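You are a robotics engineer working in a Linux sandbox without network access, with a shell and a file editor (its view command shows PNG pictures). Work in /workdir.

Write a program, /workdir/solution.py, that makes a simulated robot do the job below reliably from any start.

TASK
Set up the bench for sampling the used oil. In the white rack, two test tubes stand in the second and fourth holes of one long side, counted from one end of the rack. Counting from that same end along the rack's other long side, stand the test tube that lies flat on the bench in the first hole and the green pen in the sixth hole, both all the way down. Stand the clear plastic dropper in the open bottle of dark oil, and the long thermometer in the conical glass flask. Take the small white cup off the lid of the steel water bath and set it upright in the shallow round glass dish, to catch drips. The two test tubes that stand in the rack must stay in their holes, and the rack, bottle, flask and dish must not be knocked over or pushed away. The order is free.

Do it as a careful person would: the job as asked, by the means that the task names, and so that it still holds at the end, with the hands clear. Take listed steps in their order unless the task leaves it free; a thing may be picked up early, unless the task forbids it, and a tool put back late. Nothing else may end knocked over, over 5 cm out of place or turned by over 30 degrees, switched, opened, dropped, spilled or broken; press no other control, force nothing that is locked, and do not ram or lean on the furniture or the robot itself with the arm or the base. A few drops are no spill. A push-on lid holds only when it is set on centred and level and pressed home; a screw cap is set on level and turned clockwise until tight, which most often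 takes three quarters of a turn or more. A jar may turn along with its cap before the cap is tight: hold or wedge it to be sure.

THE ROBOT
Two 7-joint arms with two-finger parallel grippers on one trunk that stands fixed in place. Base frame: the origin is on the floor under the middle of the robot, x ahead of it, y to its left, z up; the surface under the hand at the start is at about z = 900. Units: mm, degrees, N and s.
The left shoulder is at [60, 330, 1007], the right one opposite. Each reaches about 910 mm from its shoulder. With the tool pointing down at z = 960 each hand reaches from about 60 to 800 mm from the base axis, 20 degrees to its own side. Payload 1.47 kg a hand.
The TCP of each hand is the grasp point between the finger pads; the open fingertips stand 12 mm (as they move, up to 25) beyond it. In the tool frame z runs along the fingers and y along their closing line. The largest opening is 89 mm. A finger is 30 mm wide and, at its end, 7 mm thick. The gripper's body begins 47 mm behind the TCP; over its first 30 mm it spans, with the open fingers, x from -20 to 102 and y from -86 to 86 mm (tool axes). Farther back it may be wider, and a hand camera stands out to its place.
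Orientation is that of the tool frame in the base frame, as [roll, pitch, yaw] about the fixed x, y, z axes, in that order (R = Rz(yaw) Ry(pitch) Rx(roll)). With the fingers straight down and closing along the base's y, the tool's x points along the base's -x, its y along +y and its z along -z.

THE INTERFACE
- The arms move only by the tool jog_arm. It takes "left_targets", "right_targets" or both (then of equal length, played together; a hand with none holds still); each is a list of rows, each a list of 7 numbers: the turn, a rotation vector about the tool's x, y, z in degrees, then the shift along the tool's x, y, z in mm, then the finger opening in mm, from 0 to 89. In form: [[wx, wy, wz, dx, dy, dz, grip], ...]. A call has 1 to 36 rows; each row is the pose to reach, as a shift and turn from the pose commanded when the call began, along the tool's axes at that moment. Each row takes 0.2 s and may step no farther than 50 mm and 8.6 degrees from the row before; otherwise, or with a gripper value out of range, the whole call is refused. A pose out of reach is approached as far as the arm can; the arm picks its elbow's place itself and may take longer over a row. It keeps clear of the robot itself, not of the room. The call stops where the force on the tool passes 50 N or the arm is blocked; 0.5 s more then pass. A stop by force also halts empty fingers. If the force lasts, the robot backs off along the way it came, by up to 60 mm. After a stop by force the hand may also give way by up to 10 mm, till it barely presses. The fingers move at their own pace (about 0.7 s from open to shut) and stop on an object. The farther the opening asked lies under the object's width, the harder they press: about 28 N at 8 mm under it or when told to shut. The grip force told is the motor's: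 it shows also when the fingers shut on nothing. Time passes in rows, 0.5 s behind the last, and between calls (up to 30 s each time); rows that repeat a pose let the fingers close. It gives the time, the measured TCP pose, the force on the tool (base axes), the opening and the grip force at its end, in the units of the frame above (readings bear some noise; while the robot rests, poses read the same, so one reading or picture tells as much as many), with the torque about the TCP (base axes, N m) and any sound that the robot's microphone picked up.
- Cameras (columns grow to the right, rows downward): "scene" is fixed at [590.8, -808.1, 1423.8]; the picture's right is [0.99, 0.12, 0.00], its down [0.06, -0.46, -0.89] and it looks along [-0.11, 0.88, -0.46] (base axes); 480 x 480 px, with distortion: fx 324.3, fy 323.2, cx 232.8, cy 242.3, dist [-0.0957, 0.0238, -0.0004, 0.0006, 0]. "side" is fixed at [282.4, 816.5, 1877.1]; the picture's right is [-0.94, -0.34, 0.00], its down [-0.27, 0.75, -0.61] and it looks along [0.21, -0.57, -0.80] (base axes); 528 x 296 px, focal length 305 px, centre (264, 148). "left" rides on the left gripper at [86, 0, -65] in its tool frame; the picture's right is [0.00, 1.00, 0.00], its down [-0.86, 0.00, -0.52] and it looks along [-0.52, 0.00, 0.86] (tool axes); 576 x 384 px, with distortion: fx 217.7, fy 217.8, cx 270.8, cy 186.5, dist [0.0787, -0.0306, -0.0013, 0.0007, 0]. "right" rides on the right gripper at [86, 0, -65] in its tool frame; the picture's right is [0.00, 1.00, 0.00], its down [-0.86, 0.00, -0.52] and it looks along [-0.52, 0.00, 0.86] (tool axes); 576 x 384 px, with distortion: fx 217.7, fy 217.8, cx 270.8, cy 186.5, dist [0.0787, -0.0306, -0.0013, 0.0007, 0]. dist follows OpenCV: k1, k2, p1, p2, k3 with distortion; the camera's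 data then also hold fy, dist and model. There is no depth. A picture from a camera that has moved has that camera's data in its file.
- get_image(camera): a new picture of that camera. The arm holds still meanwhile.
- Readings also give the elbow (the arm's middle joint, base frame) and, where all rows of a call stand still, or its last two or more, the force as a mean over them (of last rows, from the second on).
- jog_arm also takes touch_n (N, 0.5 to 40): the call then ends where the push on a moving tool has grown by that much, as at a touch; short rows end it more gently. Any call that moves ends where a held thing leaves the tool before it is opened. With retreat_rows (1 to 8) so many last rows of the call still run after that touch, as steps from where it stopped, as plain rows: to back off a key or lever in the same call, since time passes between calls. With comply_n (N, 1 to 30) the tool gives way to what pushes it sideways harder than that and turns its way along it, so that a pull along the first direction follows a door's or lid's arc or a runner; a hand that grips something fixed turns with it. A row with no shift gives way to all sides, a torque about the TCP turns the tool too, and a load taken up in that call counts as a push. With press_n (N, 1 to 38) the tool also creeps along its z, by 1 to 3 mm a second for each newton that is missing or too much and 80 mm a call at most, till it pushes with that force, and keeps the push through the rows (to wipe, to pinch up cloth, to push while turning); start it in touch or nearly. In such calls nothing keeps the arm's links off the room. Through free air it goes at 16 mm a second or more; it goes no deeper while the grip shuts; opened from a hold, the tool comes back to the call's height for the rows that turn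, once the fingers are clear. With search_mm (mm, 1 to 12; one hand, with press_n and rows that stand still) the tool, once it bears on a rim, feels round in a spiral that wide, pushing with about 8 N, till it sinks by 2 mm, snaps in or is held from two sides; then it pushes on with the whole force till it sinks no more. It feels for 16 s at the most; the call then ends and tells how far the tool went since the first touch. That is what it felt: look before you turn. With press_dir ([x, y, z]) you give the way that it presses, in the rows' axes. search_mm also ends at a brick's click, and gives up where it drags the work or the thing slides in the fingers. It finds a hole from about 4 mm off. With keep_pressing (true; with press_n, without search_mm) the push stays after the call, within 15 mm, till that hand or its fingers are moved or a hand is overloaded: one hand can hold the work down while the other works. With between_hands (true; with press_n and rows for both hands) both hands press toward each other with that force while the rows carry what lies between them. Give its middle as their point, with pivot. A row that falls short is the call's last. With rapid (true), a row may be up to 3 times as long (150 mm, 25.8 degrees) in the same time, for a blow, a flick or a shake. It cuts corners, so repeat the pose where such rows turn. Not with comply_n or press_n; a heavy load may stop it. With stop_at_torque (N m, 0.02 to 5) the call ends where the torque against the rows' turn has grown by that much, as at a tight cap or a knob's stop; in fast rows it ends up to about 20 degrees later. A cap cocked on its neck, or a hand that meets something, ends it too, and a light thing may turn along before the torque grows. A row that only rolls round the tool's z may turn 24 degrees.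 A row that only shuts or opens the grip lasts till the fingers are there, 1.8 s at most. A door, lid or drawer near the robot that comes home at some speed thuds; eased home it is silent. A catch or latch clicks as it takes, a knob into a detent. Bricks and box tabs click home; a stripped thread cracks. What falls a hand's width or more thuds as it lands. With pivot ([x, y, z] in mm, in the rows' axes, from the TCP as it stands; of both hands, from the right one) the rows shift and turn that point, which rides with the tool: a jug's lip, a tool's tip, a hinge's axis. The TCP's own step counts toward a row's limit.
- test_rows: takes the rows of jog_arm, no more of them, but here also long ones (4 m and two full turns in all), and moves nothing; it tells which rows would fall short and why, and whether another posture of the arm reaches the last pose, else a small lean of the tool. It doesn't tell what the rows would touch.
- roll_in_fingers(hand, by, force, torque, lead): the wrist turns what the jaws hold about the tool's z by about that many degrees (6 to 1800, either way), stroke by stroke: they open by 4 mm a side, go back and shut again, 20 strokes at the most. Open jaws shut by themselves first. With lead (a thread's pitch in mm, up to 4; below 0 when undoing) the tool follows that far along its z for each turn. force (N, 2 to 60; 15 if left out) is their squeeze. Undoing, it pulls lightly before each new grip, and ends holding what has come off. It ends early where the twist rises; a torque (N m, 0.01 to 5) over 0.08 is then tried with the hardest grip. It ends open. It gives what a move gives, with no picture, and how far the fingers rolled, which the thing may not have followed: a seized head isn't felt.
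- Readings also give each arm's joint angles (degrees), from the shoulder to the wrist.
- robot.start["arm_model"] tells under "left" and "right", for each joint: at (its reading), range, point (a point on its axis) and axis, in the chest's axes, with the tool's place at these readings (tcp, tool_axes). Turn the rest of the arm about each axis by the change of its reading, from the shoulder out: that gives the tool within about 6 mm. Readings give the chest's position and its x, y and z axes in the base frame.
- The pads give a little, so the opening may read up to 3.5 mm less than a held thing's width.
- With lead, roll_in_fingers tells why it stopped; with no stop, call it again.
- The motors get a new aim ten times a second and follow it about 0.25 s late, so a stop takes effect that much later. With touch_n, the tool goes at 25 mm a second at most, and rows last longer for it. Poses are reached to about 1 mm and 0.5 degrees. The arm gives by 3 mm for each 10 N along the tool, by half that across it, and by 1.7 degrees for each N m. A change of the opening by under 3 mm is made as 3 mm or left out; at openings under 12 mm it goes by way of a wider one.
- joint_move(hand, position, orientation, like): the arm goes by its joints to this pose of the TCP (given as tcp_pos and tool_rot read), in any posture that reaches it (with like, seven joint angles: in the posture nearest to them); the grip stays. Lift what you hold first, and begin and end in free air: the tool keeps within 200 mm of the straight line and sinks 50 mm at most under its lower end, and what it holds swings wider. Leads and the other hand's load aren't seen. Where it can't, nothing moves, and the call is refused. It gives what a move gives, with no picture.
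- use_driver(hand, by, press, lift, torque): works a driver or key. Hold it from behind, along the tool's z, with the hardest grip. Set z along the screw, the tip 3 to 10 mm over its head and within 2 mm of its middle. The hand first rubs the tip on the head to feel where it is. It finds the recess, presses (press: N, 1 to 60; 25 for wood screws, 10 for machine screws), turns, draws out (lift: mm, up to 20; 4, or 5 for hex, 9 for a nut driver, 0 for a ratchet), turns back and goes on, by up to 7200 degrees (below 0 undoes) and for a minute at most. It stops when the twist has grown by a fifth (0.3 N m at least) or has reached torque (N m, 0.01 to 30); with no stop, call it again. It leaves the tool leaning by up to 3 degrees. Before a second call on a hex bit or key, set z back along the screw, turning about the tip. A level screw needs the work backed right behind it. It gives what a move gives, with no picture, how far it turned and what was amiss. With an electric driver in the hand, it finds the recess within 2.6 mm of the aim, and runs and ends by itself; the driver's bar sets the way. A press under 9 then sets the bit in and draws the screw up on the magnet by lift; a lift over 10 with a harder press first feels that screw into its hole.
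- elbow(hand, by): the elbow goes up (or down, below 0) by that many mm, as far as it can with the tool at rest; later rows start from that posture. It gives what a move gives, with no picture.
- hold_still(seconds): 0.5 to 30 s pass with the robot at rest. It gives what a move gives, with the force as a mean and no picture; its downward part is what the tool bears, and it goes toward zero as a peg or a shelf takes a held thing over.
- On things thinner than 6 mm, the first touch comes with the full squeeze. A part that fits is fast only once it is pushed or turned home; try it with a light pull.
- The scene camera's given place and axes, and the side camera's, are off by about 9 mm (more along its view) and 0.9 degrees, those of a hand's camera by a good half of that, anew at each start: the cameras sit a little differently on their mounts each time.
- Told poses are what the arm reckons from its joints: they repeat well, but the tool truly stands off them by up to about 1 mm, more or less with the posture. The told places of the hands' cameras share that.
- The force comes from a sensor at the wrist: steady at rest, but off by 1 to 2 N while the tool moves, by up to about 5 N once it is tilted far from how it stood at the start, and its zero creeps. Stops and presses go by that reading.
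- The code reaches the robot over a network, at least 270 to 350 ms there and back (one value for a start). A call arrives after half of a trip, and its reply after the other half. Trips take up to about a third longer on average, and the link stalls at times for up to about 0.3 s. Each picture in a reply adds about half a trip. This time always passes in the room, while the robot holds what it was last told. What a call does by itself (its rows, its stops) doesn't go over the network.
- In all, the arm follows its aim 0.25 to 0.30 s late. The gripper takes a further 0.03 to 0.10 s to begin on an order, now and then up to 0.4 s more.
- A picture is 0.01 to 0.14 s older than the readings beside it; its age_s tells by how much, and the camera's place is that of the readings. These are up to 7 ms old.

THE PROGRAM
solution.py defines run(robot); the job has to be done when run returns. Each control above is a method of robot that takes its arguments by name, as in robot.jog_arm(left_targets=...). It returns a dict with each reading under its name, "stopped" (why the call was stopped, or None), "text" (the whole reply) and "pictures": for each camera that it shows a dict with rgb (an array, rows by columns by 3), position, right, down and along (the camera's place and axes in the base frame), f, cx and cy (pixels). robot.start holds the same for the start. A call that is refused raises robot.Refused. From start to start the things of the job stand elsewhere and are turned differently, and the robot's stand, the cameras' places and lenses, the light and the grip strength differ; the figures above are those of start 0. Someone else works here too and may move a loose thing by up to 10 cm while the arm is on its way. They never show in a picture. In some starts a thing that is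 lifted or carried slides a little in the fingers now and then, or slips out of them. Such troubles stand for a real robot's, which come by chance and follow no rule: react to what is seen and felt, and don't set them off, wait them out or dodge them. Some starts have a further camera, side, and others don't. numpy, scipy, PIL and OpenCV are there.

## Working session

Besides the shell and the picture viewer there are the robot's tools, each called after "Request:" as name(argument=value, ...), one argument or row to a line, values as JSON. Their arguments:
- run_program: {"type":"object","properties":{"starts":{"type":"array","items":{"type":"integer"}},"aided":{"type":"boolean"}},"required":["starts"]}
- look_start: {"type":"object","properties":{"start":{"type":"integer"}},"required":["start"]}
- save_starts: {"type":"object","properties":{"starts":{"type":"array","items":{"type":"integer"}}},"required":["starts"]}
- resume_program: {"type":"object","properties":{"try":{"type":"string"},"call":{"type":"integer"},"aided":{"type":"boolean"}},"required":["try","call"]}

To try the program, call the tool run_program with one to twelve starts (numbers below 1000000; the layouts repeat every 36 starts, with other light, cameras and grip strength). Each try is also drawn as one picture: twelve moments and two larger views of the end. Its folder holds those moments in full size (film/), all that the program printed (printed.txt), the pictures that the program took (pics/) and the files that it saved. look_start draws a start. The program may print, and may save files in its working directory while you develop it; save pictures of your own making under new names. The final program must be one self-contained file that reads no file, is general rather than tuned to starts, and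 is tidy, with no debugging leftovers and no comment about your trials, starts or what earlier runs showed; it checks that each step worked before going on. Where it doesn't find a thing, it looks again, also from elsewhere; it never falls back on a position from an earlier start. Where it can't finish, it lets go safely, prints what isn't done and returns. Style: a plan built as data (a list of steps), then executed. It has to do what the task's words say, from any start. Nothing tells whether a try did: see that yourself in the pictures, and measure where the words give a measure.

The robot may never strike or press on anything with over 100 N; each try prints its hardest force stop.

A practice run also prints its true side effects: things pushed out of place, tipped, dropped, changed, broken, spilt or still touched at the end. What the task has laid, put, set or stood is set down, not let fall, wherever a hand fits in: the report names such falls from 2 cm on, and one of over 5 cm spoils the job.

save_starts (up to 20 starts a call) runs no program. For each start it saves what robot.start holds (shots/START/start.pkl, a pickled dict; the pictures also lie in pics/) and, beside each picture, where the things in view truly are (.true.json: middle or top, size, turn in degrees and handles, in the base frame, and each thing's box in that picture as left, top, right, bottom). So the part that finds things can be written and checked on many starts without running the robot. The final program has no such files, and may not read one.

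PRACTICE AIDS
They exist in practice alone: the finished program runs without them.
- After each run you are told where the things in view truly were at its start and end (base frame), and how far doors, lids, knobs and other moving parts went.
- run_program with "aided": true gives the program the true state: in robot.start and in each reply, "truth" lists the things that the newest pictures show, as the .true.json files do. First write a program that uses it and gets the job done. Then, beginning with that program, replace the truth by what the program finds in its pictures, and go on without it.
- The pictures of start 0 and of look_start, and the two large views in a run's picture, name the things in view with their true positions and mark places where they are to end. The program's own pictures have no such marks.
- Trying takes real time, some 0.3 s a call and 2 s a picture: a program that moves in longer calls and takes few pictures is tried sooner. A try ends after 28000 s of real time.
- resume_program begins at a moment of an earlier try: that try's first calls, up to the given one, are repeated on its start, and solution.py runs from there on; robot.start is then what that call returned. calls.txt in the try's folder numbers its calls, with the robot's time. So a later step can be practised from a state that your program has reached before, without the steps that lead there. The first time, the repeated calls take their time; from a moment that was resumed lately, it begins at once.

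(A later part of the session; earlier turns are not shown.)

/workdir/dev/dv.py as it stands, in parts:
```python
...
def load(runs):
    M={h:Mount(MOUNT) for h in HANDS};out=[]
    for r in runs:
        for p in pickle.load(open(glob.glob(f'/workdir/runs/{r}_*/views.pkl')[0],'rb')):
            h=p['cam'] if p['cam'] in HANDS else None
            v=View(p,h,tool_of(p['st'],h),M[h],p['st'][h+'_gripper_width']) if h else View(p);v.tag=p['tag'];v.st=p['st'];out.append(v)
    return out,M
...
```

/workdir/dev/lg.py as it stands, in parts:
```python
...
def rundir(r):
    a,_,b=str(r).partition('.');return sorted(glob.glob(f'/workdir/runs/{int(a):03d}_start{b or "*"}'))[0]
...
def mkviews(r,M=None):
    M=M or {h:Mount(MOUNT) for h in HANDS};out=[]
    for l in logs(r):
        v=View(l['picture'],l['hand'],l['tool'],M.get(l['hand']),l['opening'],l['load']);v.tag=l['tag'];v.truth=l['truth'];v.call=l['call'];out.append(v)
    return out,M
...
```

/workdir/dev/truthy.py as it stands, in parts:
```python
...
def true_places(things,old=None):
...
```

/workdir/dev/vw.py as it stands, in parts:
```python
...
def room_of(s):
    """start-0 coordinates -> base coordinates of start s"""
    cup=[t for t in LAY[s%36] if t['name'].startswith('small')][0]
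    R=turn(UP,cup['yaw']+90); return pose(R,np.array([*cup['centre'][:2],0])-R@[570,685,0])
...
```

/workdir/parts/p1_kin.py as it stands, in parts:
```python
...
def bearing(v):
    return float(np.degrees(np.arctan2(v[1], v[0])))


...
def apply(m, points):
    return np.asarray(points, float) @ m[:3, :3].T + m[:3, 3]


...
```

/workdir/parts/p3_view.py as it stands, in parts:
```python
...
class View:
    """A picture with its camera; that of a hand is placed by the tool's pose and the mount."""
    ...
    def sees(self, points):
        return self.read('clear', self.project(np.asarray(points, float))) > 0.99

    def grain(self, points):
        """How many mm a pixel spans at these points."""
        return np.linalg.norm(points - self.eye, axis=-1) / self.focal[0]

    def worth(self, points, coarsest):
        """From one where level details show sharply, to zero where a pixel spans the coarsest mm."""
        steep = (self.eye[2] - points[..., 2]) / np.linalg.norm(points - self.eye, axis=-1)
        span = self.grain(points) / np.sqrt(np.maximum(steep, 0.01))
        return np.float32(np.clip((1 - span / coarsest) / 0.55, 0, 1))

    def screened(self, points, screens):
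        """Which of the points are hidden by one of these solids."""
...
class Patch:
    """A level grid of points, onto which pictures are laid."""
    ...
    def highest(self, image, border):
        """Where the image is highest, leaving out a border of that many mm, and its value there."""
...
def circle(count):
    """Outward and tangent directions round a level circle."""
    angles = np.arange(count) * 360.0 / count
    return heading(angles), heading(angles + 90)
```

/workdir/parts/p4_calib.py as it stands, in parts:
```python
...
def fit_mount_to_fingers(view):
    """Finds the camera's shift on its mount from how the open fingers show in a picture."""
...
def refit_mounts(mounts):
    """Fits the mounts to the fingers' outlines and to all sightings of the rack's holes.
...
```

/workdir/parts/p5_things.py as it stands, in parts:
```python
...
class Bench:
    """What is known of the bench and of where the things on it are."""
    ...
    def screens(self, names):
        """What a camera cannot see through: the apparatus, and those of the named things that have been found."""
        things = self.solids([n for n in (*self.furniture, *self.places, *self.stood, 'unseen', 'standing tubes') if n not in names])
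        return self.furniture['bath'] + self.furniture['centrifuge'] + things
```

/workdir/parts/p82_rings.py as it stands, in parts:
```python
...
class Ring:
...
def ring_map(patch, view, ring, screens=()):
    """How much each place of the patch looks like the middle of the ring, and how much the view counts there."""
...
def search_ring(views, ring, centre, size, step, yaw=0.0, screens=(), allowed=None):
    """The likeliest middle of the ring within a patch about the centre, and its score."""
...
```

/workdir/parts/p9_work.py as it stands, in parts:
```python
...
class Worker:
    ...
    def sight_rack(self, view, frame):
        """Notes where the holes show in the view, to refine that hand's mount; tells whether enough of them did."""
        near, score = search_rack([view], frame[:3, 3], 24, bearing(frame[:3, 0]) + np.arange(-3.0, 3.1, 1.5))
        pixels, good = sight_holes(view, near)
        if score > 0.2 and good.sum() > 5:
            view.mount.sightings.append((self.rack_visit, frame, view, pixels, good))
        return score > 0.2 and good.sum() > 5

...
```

Request:
run_program(
  starts=[200,201,202,203,204,205,206,207],
  aided=true,
)

```text
start 200: the program ran to its end; ended at 142 s after 78 calls; force stops 0; side effects: none; picture: runs/010_start200/film.png
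truly, at the start (base frame, mm): pen middle [466.0, 2.0, 905.0], turned -97.0 degrees; rk top [732.0, -25.0, 904.0], turned -71.0 degrees; dropper middle [391.0, -209.0, 907.0], turned 107.0 degrees; used engine oil bottle middle [531.0, -160.0, 966.0], turned 177.0 degrees; lab thermometer middle [270.0, 75.0, 905.0], turned -90.0 degrees; conical flask middle [781.0, -174.0, 972.0], turned 96.0 degrees; test tube middle [444.0, 161.0, 908.0], turned 158.0 degrees; rk top [682.0, 117.0, 904.0], turned -71.0 degrees; small white cup middle [469.0, 785.0, 1198.0], turned -90.0 degrees; petri dish middle [266.0, 623.0, 907.0], turned -122.0 degrees; test tube middle [718.0, 101.0, 979.0], turned 163.0 degrees; test tube middle [738.0, 44.0, 979.0], turned 163.0 degrees; warming bath return hose middle [573.0, 480.0, 1283.0]; centrifuge lid middle [629.0, -430.0, 1076.0], turned to -0.0 degrees (shut 0.0, open 100.0)
truly, at the end (base frame, mm): pen middle [466.0, 2.0, 905.0], turned -97.0 degrees; rk top [732.0, -25.0, 904.0], turned -71.0 degrees; dropper middle [391.0, -209.0, 907.0], turned 107.0 degrees; used engine oil bottle middle [531.0, -160.0, 966.0], turned 177.0 degrees; lab thermometer middle [270.0, 75.0, 905.0], turned -90.0 degrees; conical flask middle [781.0, -174.0, 972.0], turned 96.0 degrees; test tube middle [444.0, 161.0, 908.0], turned 158.0 degrees; rk top [682.0, 117.0, 904.0], turned -71.0 degrees; small white cup middle [469.0, 785.0, 1198.0], turned -90.0 degrees; petri dish middle [266.0, 623.0, 907.0], turned -122.0 degrees; test tube middle [718.0, 101.0, 979.0], turned 163.0 degrees; test tube middle [738.0, 44.0, 979.0], turned 163.0 degrees
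truly, parts that move: centrifuge lid turns from 0 (shut) to 100 (open) degrees: -0 at the start, -0 to -0 on the way, -0 at the end; centrifuge speed knob turns from 0 (shut) to 270 (open) degrees: 0 at the start, 0 to 0 on the way, 0 at the end; centrifuge power button slides from 0 (shut) to 2 (open) mm: -0 at the start, -0 to -0 on the way, -0 at the end; air pump knob turns from 0 (shut) to 270 (open) degrees: 0 at the start, 0 to 0 on the way, 0 at the end; warming bath socket flap turns from 0 (shut) to 115 (open) degrees: 28.3 at the start, 28.3 to 28.3 on the way, 28.3 at the end; spare socket flap turns from 0 (shut) to 115 (open) degrees: -0 at the start, -0 to -0 on the way, -0 at the end; rotameter valve turns from 0 (shut) to 270 (open) degrees: 0 at the start, 0 to 0 on the way, 0 at the end; centre boss thumb screw turns from 0 (shut) to 180 (open) degrees: -0 at the start, -0 to -0 on the way, -0 at the end
rack 0.63
miss 0.18 lead 0.68 [2, 2]
bench -0.2 [2. 2.] hole [0.9 1. ] n 17 left 0.0 t 93.3 102
real 161

start 201: the program ran to its end; ended at 102 s after 58 calls; force stops 0; side effects: none; picture: runs/010_start201/film.png
truly, at the start (base frame, mm): pen middle [745.0, -510.0, 905.0], turned -109.0 degrees; rk top [642.0, -440.0, 904.0], turned -77.0 degrees; dropper middle [577.0, -702.0, 907.0], turned -78.0 degrees; used engine oil bottle middle [502.0, -669.0, 966.0], turned -107.0 degrees; lab thermometer middle [458.0, -441.0, 905.0], turned 101.0 degrees; conical flask middle [895.0, -443.0, 972.0], turned 43.0 degrees; test tube middle [481.0, -205.0, 908.0], turned 108.0 degrees; rk top [609.0, -293.0, 904.0], turned -77.0 degrees; small white cup middle [619.0, 335.0, 1198.0], turned -90.0 degrees; petri dish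 middle [413.0, 175.0, 907.0], turned -101.0 degrees; test tube middle [643.0, -313.0, 979.0], turned 157.0 degrees; test tube middle [656.0, -372.0, 979.0], turned 157.0 degrees; rotameter valve middle [610.0, 403.0, 1288.0], turned to 0.0 degrees (shut 0.0, open 270.0); steel bath lid middle [615.0, 160.0, 1207.0], turned -90.0 degrees; air pump knob middle [468.0, 503.0, 1004.0], turned to 0.0 degrees (shut 0.0, open 270.0); centre boss thumb screw middle [702.0, 488.0, 1226.0], turned to -0.0 degrees (shut 0.0, open 180.0)
truly, at the end (base frame, mm): pen middle [745.0, -510.0, 905.0], turned -109.0 degrees; rk top [642.0, -440.0, 904.0], turned -77.0 degrees; dropper middle [577.0, -702.0, 907.0], turned -78.0 degrees; used engine oil bottle middle [502.0, -669.0, 966.0], turned -107.0 degrees; lab thermometer middle [458.0, -441.0, 905.0], turned 101.0 degrees; conical flask middle [895.0, -443.0, 972.0], turned 43.0 degrees; test tube middle [481.0, -205.0, 908.0], turned 108.0 degrees; rk top [609.0, -293.0, 904.0], turned -77.0 degrees; small white cup middle [619.0, 335.0, 1198.0], turned -90.0 degrees; petri dish middle [413.0, 175.0, 907.0], turned -101.0 degrees; test tube middle [643.0, -313.0, 979.0], turned 157.0 degrees; test tube middle [656.0, -372.0, 979.0], turned 157.0 degrees; test tube rack middle [641.0, -363.0, 937.0], turned -77.0 degrees; warming bath cord middle [942.0, -183.0, 1148.0]; lid middle [850.0, -679.0, 908.0], turned -90.0 degrees; warming bath socket flap middle [1111.0, -280.0, 1299.0], turned to 28.3 degrees (shut 0.0, open 115.0)
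truly, parts that move: rotameter valve turns from 0 (shut) to 270 (open) degrees: 0 at the start, 0 to 0 on the way, 0 at the end; air pump knob turns from 0 (shut) to 270 (open) degrees: 0 at the start, 0 to 0 on the way, 0 at the end; centre boss thumb screw turns from 0 (shut) to 180 (open) degrees: -0 at the start, -0 to -0 on the way, -0 at the end; centrifuge lid turns from 0 (shut) to 100 (open) degrees: -0 at the start, -0 to -0 on the way, -0 at the end; warming bath socket flap turns from 0 (shut) to 115 (open) degrees: 28.3 at the start, 28.3 to 28.3 on the way, 28.3 at the end; centrifuge speed knob turns from 0 (shut) to 270 (open) degrees: 0 at the start, 0 to 0 on the way, 0 at the end; centrifuge power button slides from 0 (shut) to 2 (open) mm: -0 at the start, -0 to -0 on the way, -0 at the end; lower boss wing screw turns from 0 (shut) to 180 (open) degrees: 0 at the start, 0 to 0 on the way, 0 at the end
rack 0.58
miss 0.18 lead 0.73 [2, 2]
bench 0.0 [2. 1.] hole [-0.4 -0.3] n 17 left 0.0 t 64.8 74
real 116

start 202: the program ran to its end; ended at 118 s after 65 calls; force stops 0; side effects: none; picture: runs/010_start202/film.png
truly, at the start (base frame, mm): pen middle [728.0, -44.0, 905.0], turned 173.0 degrees; rk top [771.0, 54.0, 904.0], turned -76.0 degrees; dropper middle [460.0, -171.0, 907.0], turned -145.0 degrees; used engine oil bottle middle [718.0, -131.0, 966.0], turned -18.0 degrees; lab thermometer middle [431.0, 46.0, 905.0], turned 92.0 degrees; conical flask middle [950.0, -232.0, 972.0], turned -108.0 degrees; test tube middle [507.0, 206.0, 908.0], turned 71.0 degrees; rk top [736.0, 200.0, 904.0], turned -76.0 degrees; small white cup middle [620.0, 685.0, 1198.0], turned -90.0 degrees; petri dish middle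 [436.0, 417.0, 907.0], turned -123.0 degrees; test tube middle [770.0, 181.0, 979.0], turned 158.0 degrees; test tube middle [784.0, 123.0, 979.0], turned 158.0 degrees; warming bath return hose middle [723.0, 380.0, 1283.0]; steel bath lid middle [615.0, 510.0, 1207.0], turned -90.0 degrees
truly, at the end (base frame, mm): pen middle [728.0, -44.0, 905.0], turned 173.0 degrees; rk top [771.0, 54.0, 904.0], turned -76.0 degrees; dropper middle [460.0, -171.0, 907.0], turned -145.0 degrees; used engine oil bottle middle [718.0, -131.0, 966.0], turned -18.0 degrees; lab thermometer middle [431.0, 46.0, 905.0], turned 92.0 degrees; conical flask middle [950.0, -232.0, 972.0], turned -108.0 degrees; test tube middle [507.0, 206.0, 908.0], turned 71.0 degrees; rk top [736.0, 200.0, 904.0], turned -76.0 degrees; small white cup middle [620.0, 685.0, 1198.0], turned -90.0 degrees; petri dish middle [436.0, 417.0, 907.0], turned -123.0 degrees; test tube middle [770.0, 181.0, 979.0], turned 158.0 degrees; test tube middle [784.0, 123.0, 979.0], turned 158.0 degrees; lid middle [850.0, -287.0, 908.0], turned -90.0 degrees; centrifuge lid middle [779.0, -530.0, 1076.0], turned to -0.0 degrees (shut 0.0, open 100.0); centrifuge cord middle [1075.0, -422.0, 1003.0]; centrifuge middle [782.0, -530.0, 980.0], turned -90.0 degrees
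truly, parts that move: rotameter valve turns from 0 (shut) to 270 (open) degrees: 0 at the start, 0 to 0 on the way, 0 at the end; air pump knob turns from 0 (shut) to 270 (open) degrees: 0 at the start, 0 to 0 on the way, 0 at the end; centrifuge speed knob turns from 0 (shut) to 270 (open) degrees: 0 at the start, 0 to 0 on the way, 0 at the end; centrifuge lid turns from 0 (shut) to 100 (open) degrees: -0 at the start, -0 to -0 on the way, -0 at the end; centrifuge power button slides from 0 (shut) to 2 (open) mm: -0 at the start, -0 to -0 on the way, -0 at the end; warming bath socket flap turns from 0 (shut) to 115 (open) degrees: 28.3 at the start, 28.3 to 28.3 on the way, 28.3 at the end; warming bath switch turns from -10 (shut) to 10 (open) degrees: 10 at the start, 10 to 10 on the way, 10 at the end
rack 0.63
miss 0.16 lead 0.42 [2, 3]
bench -0.2 [3. 1.] hole [-0.8  0.1] n 16 left 0.0 t 75.9 84
real 133

start 203: the program ran to its end; ended at 106 s after 59 calls; force stops 0; side effects: none; picture: runs/010_start203/film.png
truly, at the start (base frame, mm): pen middle [389.0, -124.0, 905.0], turned -96.0 degrees; rk top [686.0, -95.0, 904.0], turned -97.0 degrees; dropper middle [584.0, -32.0, 907.0], turned -133.0 degrees; used engine oil bottle middle [643.0, -262.0, 966.0], turned 155.0 degrees; lab thermometer middle [446.0, -56.0, 905.0], turned 92.0 degrees; conical flask middle [935.0, -218.0, 972.0], turned 68.0 degrees; test tube middle [569.0, 129.0, 908.0], turned -41.0 degrees; rk top [705.0, 55.0, 904.0], turned -97.0 degrees; small white cup middle [620.0, 685.0, 1198.0], turned -90.0 degrees; petri dish middle [426.0, 455.0, 907.0], turned 83.0 degrees; test tube middle [730.0, 24.0, 979.0], turned 137.0 degrees; test tube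 middle [722.0, -35.0, 979.0], turned 137.0 degrees
truly, at the end (base frame, mm): pen middle [389.0, -124.0, 905.0], turned -96.0 degrees; rk top [686.0, -95.0, 904.0], turned -97.0 degrees; dropper middle [584.0, -32.0, 907.0], turned -133.0 degrees; used engine oil bottle middle [643.0, -262.0, 966.0], turned 155.0 degrees; lab thermometer middle [446.0, -56.0, 905.0], turned 92.0 degrees; conical flask middle [935.0, -218.0, 972.0], turned 68.0 degrees; test tube middle [569.0, 129.0, 908.0], turned -41.0 degrees; rk top [705.0, 55.0, 904.0], turned -97.0 degrees; small white cup middle [620.0, 685.0, 1198.0], turned -90.0 degrees; petri dish middle [426.0, 455.0, 907.0], turned 83.0 degrees; test tube middle [730.0, 24.0, 979.0], turned 137.0 degrees; test tube middle [722.0, -35.0, 979.0], turned 137.0 degrees; lid middle [850.0, -351.0, 908.0], turned -90.0 degrees; centrifuge lid middle [779.0, -530.0, 1076.0], turned to -0.0 degrees (shut 0.0, open 100.0); centrifuge middle [782.0, -530.0, 980.0], turned -90.0 degrees; centrifuge cord middle [1075.0, -422.0, 1003.0]
truly, parts that move: warming bath socket flap turns from 0 (shut) to 115 (open) degrees: 28.3 at the start, 28.3 to 28.3 on the way, 28.3 at the end; rotameter valve turns from 0 (shut) to 270 (open) degrees: 0 at the start, 0 to 0 on the way, 0 at the end; air pump knob turns from 0 (shut) to 270 (open) degrees: 0 at the start, 0 to 0 on the way, 0 at the end; centrifuge lid turns from 0 (shut) to 100 (open) degrees: -0 at the start, -0 to -0 on the way, -0 at the end; centrifuge speed knob turns from 0 (shut) to 270 (open) degrees: 0 at the start, 0 to 0 on the way, 0 at the end; centrifuge power button slides from 0 (shut) to 2 (open) mm: -0 at the start, -0 to -0 on the way, -0 at the end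; warming bath switch turns from -10 (shut) to 10 (open) degrees: 10 at the start, 10 to 10 on the way, 10 at the end; upper boss thumb screw turns from 0 (shut) to 180 (open) degrees: -0 at the start, -0 to -0 on the way, -0 at the end
rack 0.58
miss 0.23 lead 0.76 [2, 3]
bench 0.0 [0. 3.] hole [0.4 1.5] n 16 left 0.0 t 67.5 76
real 119

start 204: the program ran to its end; ended at 122 s after 68 calls; force stops 0; side effects: none; picture: runs/010_start204/film.png
truly, at the start (base frame, mm): pen middle [451.0, -384.0, 905.0], turned 49.0 degrees; rk top [678.0, -173.0, 904.0], turned -60.0 degrees; dropper middle [430.0, -188.0, 907.0], turned -117.0 degrees; used engine oil bottle middle [629.0, -352.0, 966.0], turned 67.0 degrees; lab thermometer middle [370.0, -124.0, 905.0], turned -90.0 degrees; conical flask middle [873.0, -299.0, 972.0], turned 173.0 degrees; test tube middle [480.0, 46.0, 908.0], turned -159.0 degrees; rk top [602.0, -43.0, 904.0], turned -60.0 degrees; small white cup middle [570.0, 635.0, 1198.0], turned -90.0 degrees; petri dish middle [439.0, 168.0, 907.0], turned -68.0 degrees; test tube middle [641.0, -52.0, 979.0], turned 174.0 degrees; test tube middle [671.0, -104.0, 979.0], turned 174.0 degrees; warming bath return hose middle [673.0, 330.0, 1283.0]; test tube rack middle [654.0, -100.0, 937.0], turned -60.0 degrees; warming bath cord middle [892.0, 117.0, 1148.0]
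truly, at the end (base frame, mm): pen middle [451.0, -384.0, 905.0], turned 49.0 degrees; rk top [678.0, -173.0, 904.0], turned -60.0 degrees; dropper middle [430.0, -188.0, 907.0], turned -117.0 degrees; used engine oil bottle middle [629.0, -352.0, 966.0], turned 67.0 degrees; lab thermometer middle [370.0, -124.0, 905.0], turned -90.0 degrees; conical flask middle [873.0, -299.0, 972.0], turned 173.0 degrees; test tube middle [480.0, 46.0, 908.0], turned -159.0 degrees; rk top [602.0, -43.0, 904.0], turned -60.0 degrees; small white cup middle [570.0, 635.0, 1198.0], turned -90.0 degrees; petri dish middle [439.0, 168.0, 907.0], turned -68.0 degrees; test tube middle [641.0, -52.0, 979.0], turned 174.0 degrees; test tube middle [671.0, -104.0, 979.0], turned 174.0 degrees; lid middle [800.0, -394.0, 908.0], turned -90.0 degrees; centrifuge lid middle [729.0, -580.0, 1076.0], turned to -0.0 degrees (shut 0.0, open 100.0); centrifuge middle [732.0, -580.0, 980.0], turned -90.0 degrees; centrifuge cord middle [1025.0, -472.0, 1003.0]
truly, parts that move: centrifuge speed knob turns from 0 (shut) to 270 (open) degrees: 0 at the start, 0 to 0 on the way, 0 at the end; centrifuge lid turns from 0 (shut) to 100 (open) degrees: -0 at the start, -0 to -0 on the way, -0 at the end; centrifuge power button slides from 0 (shut) to 2 (open) mm: -0 at the start, -0 to -0 on the way, -0 at the end; warming bath socket flap turns from 0 (shut) to 115 (open) degrees: 28.3 at the start, 28.3 to 28.3 on the way, 28.3 at the end; rotameter valve turns from 0 (shut) to 270 (open) degrees: 0 at the start, 0 to 0 on the way, 0 at the end; centre boss thumb screw turns from 0 (shut) to 180 (open) degrees: -0 at the start, -0 to -0 on the way, -0 at the end; warming bath switch turns from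 -10 (shut) to 10 (open) degrees: 10 at the start, 10 to 10 on the way, 10 at the end; air pump knob turns from 0 (shut) to 270 (open) degrees: 0 at the start, 0 to 0 on the way, 0 at the end
rack 0.52
miss 0.2 lead 0.41 [2, 3]
bench 0.0 [3. 0.] hole [ 1.7 -0.9] n 18 left 0.0 t 85.0 107
real 154

start 205: the program ran to its end; ended at 122 s after 70 calls; force stops 0; side effects: none; picture: runs/010_start205/film.png
truly, at the start (base frame, mm): pen middle [617.0, -47.0, 905.0], turned -125.0 degrees; rk top [720.0, -86.0, 904.0], turned -166.0 degrees; dropper middle [431.0, -301.0, 907.0], turned -68.0 degrees; used engine oil bottle middle [564.0, -299.0, 966.0], turned 132.0 degrees; lab thermometer middle [416.0, 25.0, 905.0], turned 98.0 degrees; conical flask middle [702.0, -372.0, 972.0], turned 151.0 degrees; test tube middle [637.0, 98.0, 908.0], turned 147.0 degrees; rk top [867.0, -51.0, 904.0], turned -166.0 degrees; small white cup middle [569.0, 585.0, 1198.0], turned -90.0 degrees; petri dish middle [410.0, 346.0, 907.0], turned -90.0 degrees; test tube middle [847.0, -85.0, 979.0], turned 67.0 degrees; test tube middle [789.0, -99.0, 979.0], turned 68.0 degrees; warming bath return hose middle [673.0, 280.0, 1283.0]; steel bath lid middle [565.0, 410.0, 1207.0], turned -90.0 degrees
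truly, at the end (base frame, mm): pen middle [617.0, -47.0, 905.0], turned -125.0 degrees; rk top [720.0, -86.0, 904.0], turned -166.0 degrees; dropper middle [431.0, -301.0, 907.0], turned -68.0 degrees; used engine oil bottle middle [564.0, -299.0, 966.0], turned 132.0 degrees; lab thermometer middle [416.0, 25.0, 905.0], turned 98.0 degrees; conical flask middle [702.0, -372.0, 972.0], turned 151.0 degrees; test tube middle [637.0, 98.0, 908.0], turned 147.0 degrees; rk top [867.0, -51.0, 904.0], turned -166.0 degrees; small white cup middle [569.0, 585.0, 1198.0], turned -90.0 degrees; petri dish middle [410.0, 346.0, 907.0], turned -90.0 degrees; test tube middle [847.0, -85.0, 979.0], turned 67.0 degrees; test tube middle [789.0, -99.0, 979.0], turned 68.0 degrees; rotameter valve middle [560.0, 653.0, 1288.0], turned to 0.0 degrees (shut 0.0, open 270.0); steel bath lid middle [565.0, 410.0, 1207.0], turned -90.0 degrees; centre boss thumb screw middle [652.0, 738.0, 1226.0], turned to -0.0 degrees (shut 0.0, open 180.0); warming bath switch middle [752.0, 404.0, 1231.0], turned to 10.0 degrees (shut -10.0, open 10.0)
truly, parts that move: rotameter valve turns from 0 (shut) to 270 (open) degrees: 0 at the start, 0 to 0 on the way, 0 at the end; air pump knob turns from 0 (shut) to 270 (open) degrees: 0 at the start, 0 to 0 on the way, 0 at the end; warming bath socket flap turns from 0 (shut) to 115 (open) degrees: 28.3 at the start, 28.3 to 28.3 on the way, 28.3 at the end; centrifuge speed knob turns from 0 (shut) to 270 (open) degrees: 0 at the start, 0 to 0 on the way, 0 at the end; centrifuge power button slides from 0 (shut) to 2 (open) mm: -0 at the start, -0 to -0 on the way, -0 at the end; centrifuge lid turns from 0 (shut) to 100 (open) degrees: -0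 at the start, -0 to -0 on the way, -0 at the end; centre boss thumb screw turns from 0 (shut) to 180 (open) degrees: -0 at the start, -0 to -0 on the way, -0 at the end; warming bath switch turns from -10 (shut) to 10 (open) degrees: 10 at the start, 10 to 10 on the way, 10 at the end
rack 0.64
miss 0.25 lead 0.71 [3, 2]
bench 0.0 [3. 4.] hole [-2.5  0.6] n 17 left 0.0 t 83.2 100
real 153

start 206: the program ran to its end; ended at 121 s after 69 calls; force stops 0; side effects: none; picture: runs/010_start206/film.png
truly, at the start (base frame, mm): pen middle [330.0, -422.0, 905.0], turned -177.0 degrees; rk top [325.0, -560.0, 904.0], turned 154.0 degrees; dropper middle [163.0, -525.0, 907.0], turned -110.0 degrees; used engine oil bottle middle [200.0, -646.0, 966.0], turned -62.0 degrees; lab thermometer middle [240.0, -344.0, 905.0], turned -136.0 degrees; conical flask middle [480.0, -748.0, 972.0], turned -132.0 degrees; test tube middle [446.0, -452.0, 908.0], turned -133.0 degrees; rk top [460.0, -626.0, 904.0], turned 154.0 degrees; small white cup middle [852.0, -24.0, 1198.0], turned -135.0 degrees; petri dish middle [542.0, -59.0, 907.0], turned 87.0 degrees; test tube middle [423.0, -640.0, 979.0], turned 28.0 degrees; test tube middle [369.0, -614.0, 979.0], turned 28.0 degrees; test tube rack middle [385.0, -607.0, 937.0], turned 154.0 degrees; steel bath lid middle [724.0, -144.0, 1207.0], turned -135.0 degrees
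truly, at the end (base frame, mm): pen middle [330.0, -422.0, 905.0], turned -177.0 degrees; rk top [325.0, -560.0, 904.0], turned 154.0 degrees; dropper middle [163.0, -525.0, 907.0], turned -110.0 degrees; used engine oil bottle middle [200.0, -646.0, 966.0], turned -62.0 degrees; lab thermometer middle [240.0, -344.0, 905.0], turned -136.0 degrees; conical flask middle [480.0, -748.0, 972.0], turned -132.0 degrees; test tube middle [446.0, -452.0, 908.0], turned -133.0 degrees; rk top [460.0, -626.0, 904.0], turned 154.0 degrees; small white cup middle [852.0, -24.0, 1198.0], turned -135.0 degrees; petri dish middle [542.0, -59.0, 907.0], turned 87.0 degrees; test tube middle [423.0, -640.0, 979.0], turned 28.0 degrees; test tube middle [369.0, -614.0, 979.0], turned 28.0 degrees; test tube rack middle [385.0, -607.0, 937.0], turned 154.0 degrees; warming bath cord middle [714.0, -619.0, 1148.0]; lid middle [289.0, -913.0, 908.0], turned -135.0 degrees; centrifuge lid middle [106.0, -997.0, 1076.0], turned to -0.0 degrees (shut 0.0, open 100.0)
truly, parts that move: rotameter valve turns from 0 (shut) to 270 (open) degrees: 0 at the start, 0 to 0 on the way, 0 at the end; air pump knob turns from 0 (shut) to 270 (open) degrees: 0 at the start, 0 to 0 on the way, 0 at the end; warming bath switch turns from -10 (shut) to 10 (open) degrees: 10 at the start, 10 to 10 on the way, 10 at the end; centrifuge lid turns from 0 (shut) to 100 (open) degrees: -0 at the start, -0 to -0 on the way, -0 at the end; centrifuge speed knob turns from 0 (shut) to 270 (open) degrees: 0 at the start, 0 to 0 on the way, 0 at the end; spare socket flap turns from 0 (shut) to 115 (open) degrees: -0 at the start, -0 to -0 on the way, -0 at the end; centrifuge power button slides from 0 (shut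) to 2 (open) mm: -0 at the start, -0 to -0 on the way, -0 at the end; centre boss thumb screw turns from 0 (shut) to 180 (open) degrees: -0 at the start, -0 to -0 on the way, -0 at the end
rack 0.64
miss 0.2 lead 0.73 [2, 3]
bench 0.0 [3. 2.] hole [ 0.3 -0.5] n 18 left 0.0 t 83.4 94
real 138

start 207: the program ran to its end; ended at 114 s after 67 calls; force stops 0; side effects: none; picture: runs/010_start207/film.png
truly, at the start (base frame, mm): pen middle [378.0, -243.0, 905.0], turned 162.0 degrees; rk top [772.0, -233.0, 904.0], turned -115.0 degrees; dropper middle [481.0, -60.0, 907.0], turned -92.0 degrees; used engine oil bottle middle [472.0, -433.0, 966.0], turned 140.0 degrees; lab thermometer middle [390.0, -35.0, 905.0], turned 96.0 degrees; conical flask middle [717.0, -342.0, 972.0], turned 156.0 degrees; test tube middle [729.0, 89.0, 908.0], turned -17.0 degrees; rk top [835.0, -97.0, 904.0], turned -115.0 degrees; small white cup middle [569.0, 585.0, 1198.0], turned -90.0 degrees; petri dish middle [361.0, 213.0, 907.0], turned 83.0 degrees; test tube middle [850.0, -133.0, 979.0], turned 119.0 degrees; test tube middle [825.0, -188.0, 979.0], turned 119.0 degrees; warming bath return hose middle [673.0, 280.0, 1283.0]; steel bath lid middle [565.0, 410.0, 1207.0], turned -90.0 degrees
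truly, at the end (base frame, mm): pen middle [378.0, -243.0, 905.0], turned 162.0 degrees; rk top [772.0, -233.0, 904.0], turned -115.0 degrees; dropper middle [481.0, -60.0, 907.0], turned -92.0 degrees; used engine oil bottle middle [472.0, -433.0, 966.0], turned 140.0 degrees; lab thermometer middle [390.0, -35.0, 905.0], turned 96.0 degrees; conical flask middle [717.0, -342.0, 972.0], turned 156.0 degrees; test tube middle [729.0, 89.0, 908.0], turned -17.0 degrees; rk top [835.0, -97.0, 904.0], turned -115.0 degrees; small white cup middle [569.0, 585.0, 1198.0], turned -90.0 degrees; petri dish middle [361.0, 213.0, 907.0], turned 83.0 degrees; test tube middle [850.0, -133.0, 979.0], turned 119.0 degrees; test tube middle [825.0, -188.0, 979.0], turned 119.0 degrees; steel bath lid middle [565.0, 410.0, 1207.0], turned -90.0 degrees; warming bath return hose middle [673.0, 280.0, 1283.0]; air pump knob middle [418.0, 753.0, 1004.0], turned to 0.0 degrees (shut 0.0, open 270.0)
truly, parts that move: rotameter valve turns from 0 (shut) to 270 (open) degrees: 0 at the start, 0 to 0 on the way, 0 at the end; air pump knob turns from 0 (shut) to 270 (open) degrees: 0 at the start, 0 to 0 on the way, 0 at the end; centrifuge speed knob turns from 0 (shut) to 270 (open) degrees: 0 at the start, 0 to 0 on the way, 0 at the end; centrifuge lid turns from 0 (shut) to 100 (open) degrees: -0 at the start, -0 to -0 on the way, -0 at the end; warming bath socket flap turns from 0 (shut) to 115 (open) degrees: 28.3 at the start, 28.3 to 28.3 on the way, 28.3 at the end; spare socket flap turns from 0 (shut) to 115 (open) degrees: -0 at the start, -0 to -0 on the way, -0 at the end; centrifuge power button slides from 0 (shut) to 2 (open) mm: -0 at the start, -0 to -0 on the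 way, -0 at the end; centre boss thumb screw turns from 0 (shut) to 180 (open) degrees: -0 at the start, -0 to -0 on the way, -0 at the end
rack 0.65
miss 0.17 lead 0.68 [2, 2]
bench 0.0 [1. 2.] hole [ 1.2 -0. ] n 18 left 0.0 t 81.0 86
real 130
```

```bash
cd /workdir/dev; cat > cal.py <<'E'
from lg import *
def startno(r): return int(rundir(r).split('start')[-1])
def first_truth(r): return true_places(LAY[startno(r)%36])
def is_survey(v): return v.hand and (v.call==0 or 'survey' in v.tag or 'find_rack' in v.tag)
def calibrated(r):
    vs,M=mkviews(r);P=first_truth(r);f=rundir(r)+'/mounts.pkl'
    if os.path.exists(f):
        for h,c in pickle.load(open(f,'rb')).items(): M[h].change=c
        return vs,M
    for v in vs[:4]:
        if v.hand and v.call==0: fit_mount_to_fingers(v)
    for v in vs: v.layers={}
    w=Worker.__new__(Worker);w.rack_visit=0;fr=P['rack'].frame
    for v in vs:
        if is_survey(v) and v.worth(fr[:3,3],2.8)>.6: w.sight_rack(v,fr)
    refit_mounts([M[h] for h in HANDS])
    for v in vs: v.layers={}
    pickle.dump({h:M[h].change for h in HANDS},open(f,'wb'))
    return vs,M
R10=[f'10.{s}' for s in range(200,208)];R9=['8','9.100','9.115','9.130','9.159']
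E
cat > s5.py <<'E'
from cal import *
for r in R10:
    vs,M=calibrated(r);T=first_truth(r);B=Bench(room_of(startno(r)));yaw=bearing(B.frame[:3,0])
    sv=[v for v in vs if is_survey(v)];B.places['rack']=T['rack']
    scr=B.screens(('rack',));out=[];t=time.time()
    for n in('bottle','flask','dish'):
        ok=lambda P:(gap(np.concatenate([P,0*P[...,:1]],-1)[...,None,:],scr)>20)&((np.linalg.norm((P-T['bottle'])[...,:2],axis=-1)>55)|(n=='bottle'))
        p,sc=search_ring(sv,RINGS[n],apply(B.frame,[660,70,0]),(660,1100),2.,yaw,scr,ok);P,S=search_ring.dbg
        S=S.copy();S[np.linalg.norm((P.points-T[n])[...,:2],axis=-1)<15]=-1
        c=[v for v in vs if v.tag=='close '+n];p2,sc2=search_ring(c,RINGS[n],T[n],240,1.,0,scr,ok) if c else (p*0,0);P2,S2=search_ring.dbg;S2=S2.copy();S2[np.linalg.norm((P2.points-T[n])[...,:2],axis=-1)<15]=-1
        out.append(f'{n[0]} {np.linalg.norm((p-T[n])[:2]):.1f} {sc:.2f}/{S.max():.2f} close {np.linalg.norm((p2-T[n])[:2]):.1f} {sc2:.2f}/{S2.max():.2f}')
    n='cup';c=[v for v in vs if v.tag=='close '+n]
    if c:
        p2,sc2=search_ring(c,RINGS[n],T[n],300,1.);P2,S2=search_ring.dbg;S2=S2.copy();S2[np.linalg.norm((P2.points-T[n])[...,:2],axis=-1)<15]=-1;out.append(f'cup {np.linalg.norm((p2-T[n])[:2]):.1f} {sc2:.2f}/{S2.max():.2f}')
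    print(r,' | '.join(out),'%.0fs'%(time.time()-t))
E
python s5.py
```

```text
10.200 b 2.4 0.14/0.07 close 1.9 0.61/0.13 | f 0.6 0.11/0.11 close 0.5 0.40/0.28 | d 1.1 0.39/0.05 close 0.7 0.59/0.15 | cup 1.4 0.55/0.29 5s
10.201 b 0.3 0.34/0.09 close 1.1 0.39/0.22 | f 1.3 0.19/0.10 close 0.5 0.43/0.16 | d 1.5 0.14/0.08 close 0.9 0.50/0.17 | cup 0.2 0.56/0.29 5s
10.202 b 3.0 0.19/0.11 close 0.9 0.35/0.12 | f 0.5 0.17/0.09 close 1.7 0.43/0.20 | d 0.2 0.28/0.07 close 0.6 0.67/0.20 | cup 0.5 0.59/0.28 5s
10.203 b 2.6 0.37/0.07 close 2.6 0.56/0.09 | f 1.5 0.10/0.08 close 0.2 0.44/0.09 | d 1.6 0.26/0.05 close 1.9 0.69/0.20 | cup 2.9 0.54/0.35 5s
10.204 b 1.3 0.45/0.08 close 2.5 0.41/0.14 | f 1.4 0.14/0.12 close 0.3 0.43/0.18 | d 0.9 0.26/0.11 close 0.9 0.62/0.18 | cup 1.2 0.53/0.32 6s
10.205 b 2.7 0.17/0.09 close 2.6 0.48/0.11 | f 159.3 0.09/0.09 close 1.6 0.31/0.12 | d 1039.3 0.09/0.09 close 0.5 0.57/0.20 | cup 1.6 0.51/0.27 6s
10.206 b 1.2 0.40/0.14 close 1.4 0.32/0.11 | f 1.1 0.24/0.15 close 0.6 0.47/0.11 | d 0.4 0.28/0.05 close 1.5 0.61/0.20 | cup 96.9 0.25/0.27 6s
10.207 b 0.4 0.34/0.07 close 2.6 0.58/0.17 | f 1.6 0.10/0.07 close 1.5 0.42/0.18 | d 2.1 0.11/0.06 close 0.9 0.52/0.17 | cup 2.7 0.47/0.26 6s
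```

```bash
cd /workdir/dev; cat > s7.py <<'E'
from cal import *
D=[]
for r in R10+R9:
    vs,M=calibrated(r);T=first_truth(r);B=Bench(room_of(startno(r)));B.places['rack']=T['rack'];scr=B.screens(('rack',))
    for n in('bottle','flask','dish'):
        R=RINGS[n];c=np.r_[T[n][:2],R.z]
        for v in vs:
            if not(is_survey(v) or v.tag.startswith('close')): continue
            pts=c+R.radius*circle(12)[0]
            if (v.sees(pts)&~v.screened(pts,scr)).mean()<.9: continue
            e=v.eye-c;lean=np.degrees(np.arctan2(np.hypot(*e[:2]),e[2]));g=v.grain(c)
            if g>2.6: continue
            P=Patch(c,2*(R.radius+30),1.0);w0=View.worth;View.worth=lambda s,p,c:np.float32(1);row=[]
            for RR in eval(sys.argv[1])[n]:
                P=Patch(np.r_[c[:2],RR[0]],2*(RR[1]+16),1.0);sc,w=ring_map(P,v,Ring(*RR,0));p,s=P.highest(sc,RR[1]+10);row+=[s,np.linalg.norm((p-c)[:2])]
            View.worth=w0;D.append((n,lean,g,row))
        for v in vs: v.layers={}
for n in('bottle','flask','dish'):
    print(n)
    for a,b in((0,20),(20,35),(35,48),(48,58),(58,80)):
        for g0,g1 in((0,1.5),(1.5,2.6)):
            x=np.array([d[3] for d in D if d[0]==n and a<=d[1]<b and g0<=d[2]<g1])
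            if len(x): print('  ',a,g0,len(x),'score',np.median(x[:,::2],0),'low',np.percentile(x[:,::2],15,0),'err',np.median(x[:,1::2],0).round(1))
E
python s7.py "{'bottle':[(1015,18,5,.35),(1015,18,6,.2)],'flask':[(1041,16.7,2.6,.07),(1041,17,4,.07),(1043,18,4,.07),(1043,18,5.5,.07)],'dish':[(912,42.5,3,.07),(912,42.5,4.5,.05)]}"
```

```text
bottle
   0 0 5 score [0.46 0.4 ] low [0.25 0.16] err [0.5 0.6]
   20 0 25 score [0.66 0.62] low [0.44 0.42] err [1.4 1.7]
   20 1.5 1 score [0.6  0.59] low [0.6  0.59] err [2.8 2.7]
   35 0 9 score [0.75 0.72] low [0.69 0.7 ] err [2.6 2. ]
   35 1.5 9 score [0.75 0.78] low [0.69 0.74] err [2.4 2.3]
   48 0 2 score [0.76 0.72] low [0.74 0.71] err [3.5 3. ]
   48 1.5 12 score [0.73 0.76] low [0.68 0.73] err [4.2 3.7]
   58 1.5 3 score [0.73 0.82] low [0.72 0.79] err [3.9 4. ]
flask
   0 0 4 score [0.51 0.53 0.18 0.29] low [0.46 0.47 0.15 0.24] err [0.6 0.6 2.8 1.5]
   20 0 18 score [0.58 0.55 0.28 0.43] low [0.52 0.47 0.25 0.38] err [1.7 1.3 1.8 1.4]
   35 0 10 score [0.33 0.43 0.61 0.64] low [0.26 0.27 0.35 0.49] err [1.6 2.4 1.7 2. ]
   35 1.5 1 score [0.21 0.2  0.34 0.28] low [0.21 0.2  0.34 0.28] err [1.4 1.5 0.5 0.8]
   48 0 6 score [0.24 0.48 0.65 0.67] low [0.18 0.33 0.54 0.5 ] err [1.3 1.6 1.3 1.5]
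   48 1.5 7 score [0.34 0.47 0.61 0.67] low [0.23 0.39 0.47 0.38] err [3.6 3.3 4.6 4.4]
   58 0 2 score [0.29 0.33 0.56 0.63] low [0.29 0.33 0.48 0.57] err [1.1 1.7 0.6 0.5]
   58 1.5 15 score [0.31 0.44 0.67 0.72] low [0.28 0.4  0.53 0.59] err [4.  4.4 3.7 4.2]
dish
   0 0 13 score [0.74 0.77] low [0.65 0.69] err [0.9 1.6]
   0 1.5 6 score [0.66 0.76] low [0.59 0.71] err [1.5 1.8]
   20 0 1 score [0.74 0.97] low [0.74 0.97] err [0.8 0.7]
   20 1.5 13 score [0.69 0.83] low [0.47 0.66] err [1.7 1.6]
   35 0 2 score [0.76 0.9 ] low [0.76 0.89] err [0.8 0.7]
   35 1.5 9 score [0.62 0.8 ] low [0.54 0.74] err [2.3 2.4]
   48 1.5 2 score [0.53 0.67] low [0.4  0.54] err [3.7 3.7]
   58 1.5 1 score [0.28 0.56] low [0.28 0.56] err [6.1 7.3]
```

```bash
cd /workdir/dev; sed -e 's/row+=\[s,np.linalg.norm((p-c)\[:2\])\]/row+=[s,(p-c)[:2]@unit(e[:2])\/max(np.tan(np.radians(lean)),.4)]/' s7.py > s8.py; python s8.py "{'bottle':[(1015,18,5,.35)],'flask':[(1041,16.7,2.6,.07),(1043,18,5.5,.07)],'dish':[(912,42.5,4.5,.05)]}" | sed 's/score.*err//'
```

```text
bottle
   0 0 5  [0.9]
   20 0 25  [-0.4]
   20 1.5 1  [-1.9]
   35 0 9  [2.7]
   35 1.5 9  [0.3]
   48 0 2  [2.4]
   48 1.5 12  [2.9]
   58 1.5 3  [0.]
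flask
   0 0 4  [-0.5 -2.8]
   20 0 18  [ 2.1 -0.6]
   35 0 10  [ 0.6 -0.8]
   35 1.5 1  [ 0.5 -0.5]
   48 0 6  [0.8 0.3]
   48 1.5 7  [2.3 3. ]
   58 0 2  [-0.3  0. ]
   58 1.5 15  [-0.2 -0.2]
dish
   0 0 13  [1.2]
   0 1.5 6  [3.5]
   20 0 1  [-0.1]
   20 1.5 13  [0.2]
   35 0 2  [0.8]
   35 1.5 9  [1.8]
   48 1.5 2  [1.]
   58 1.5 1  [-4.2]
```

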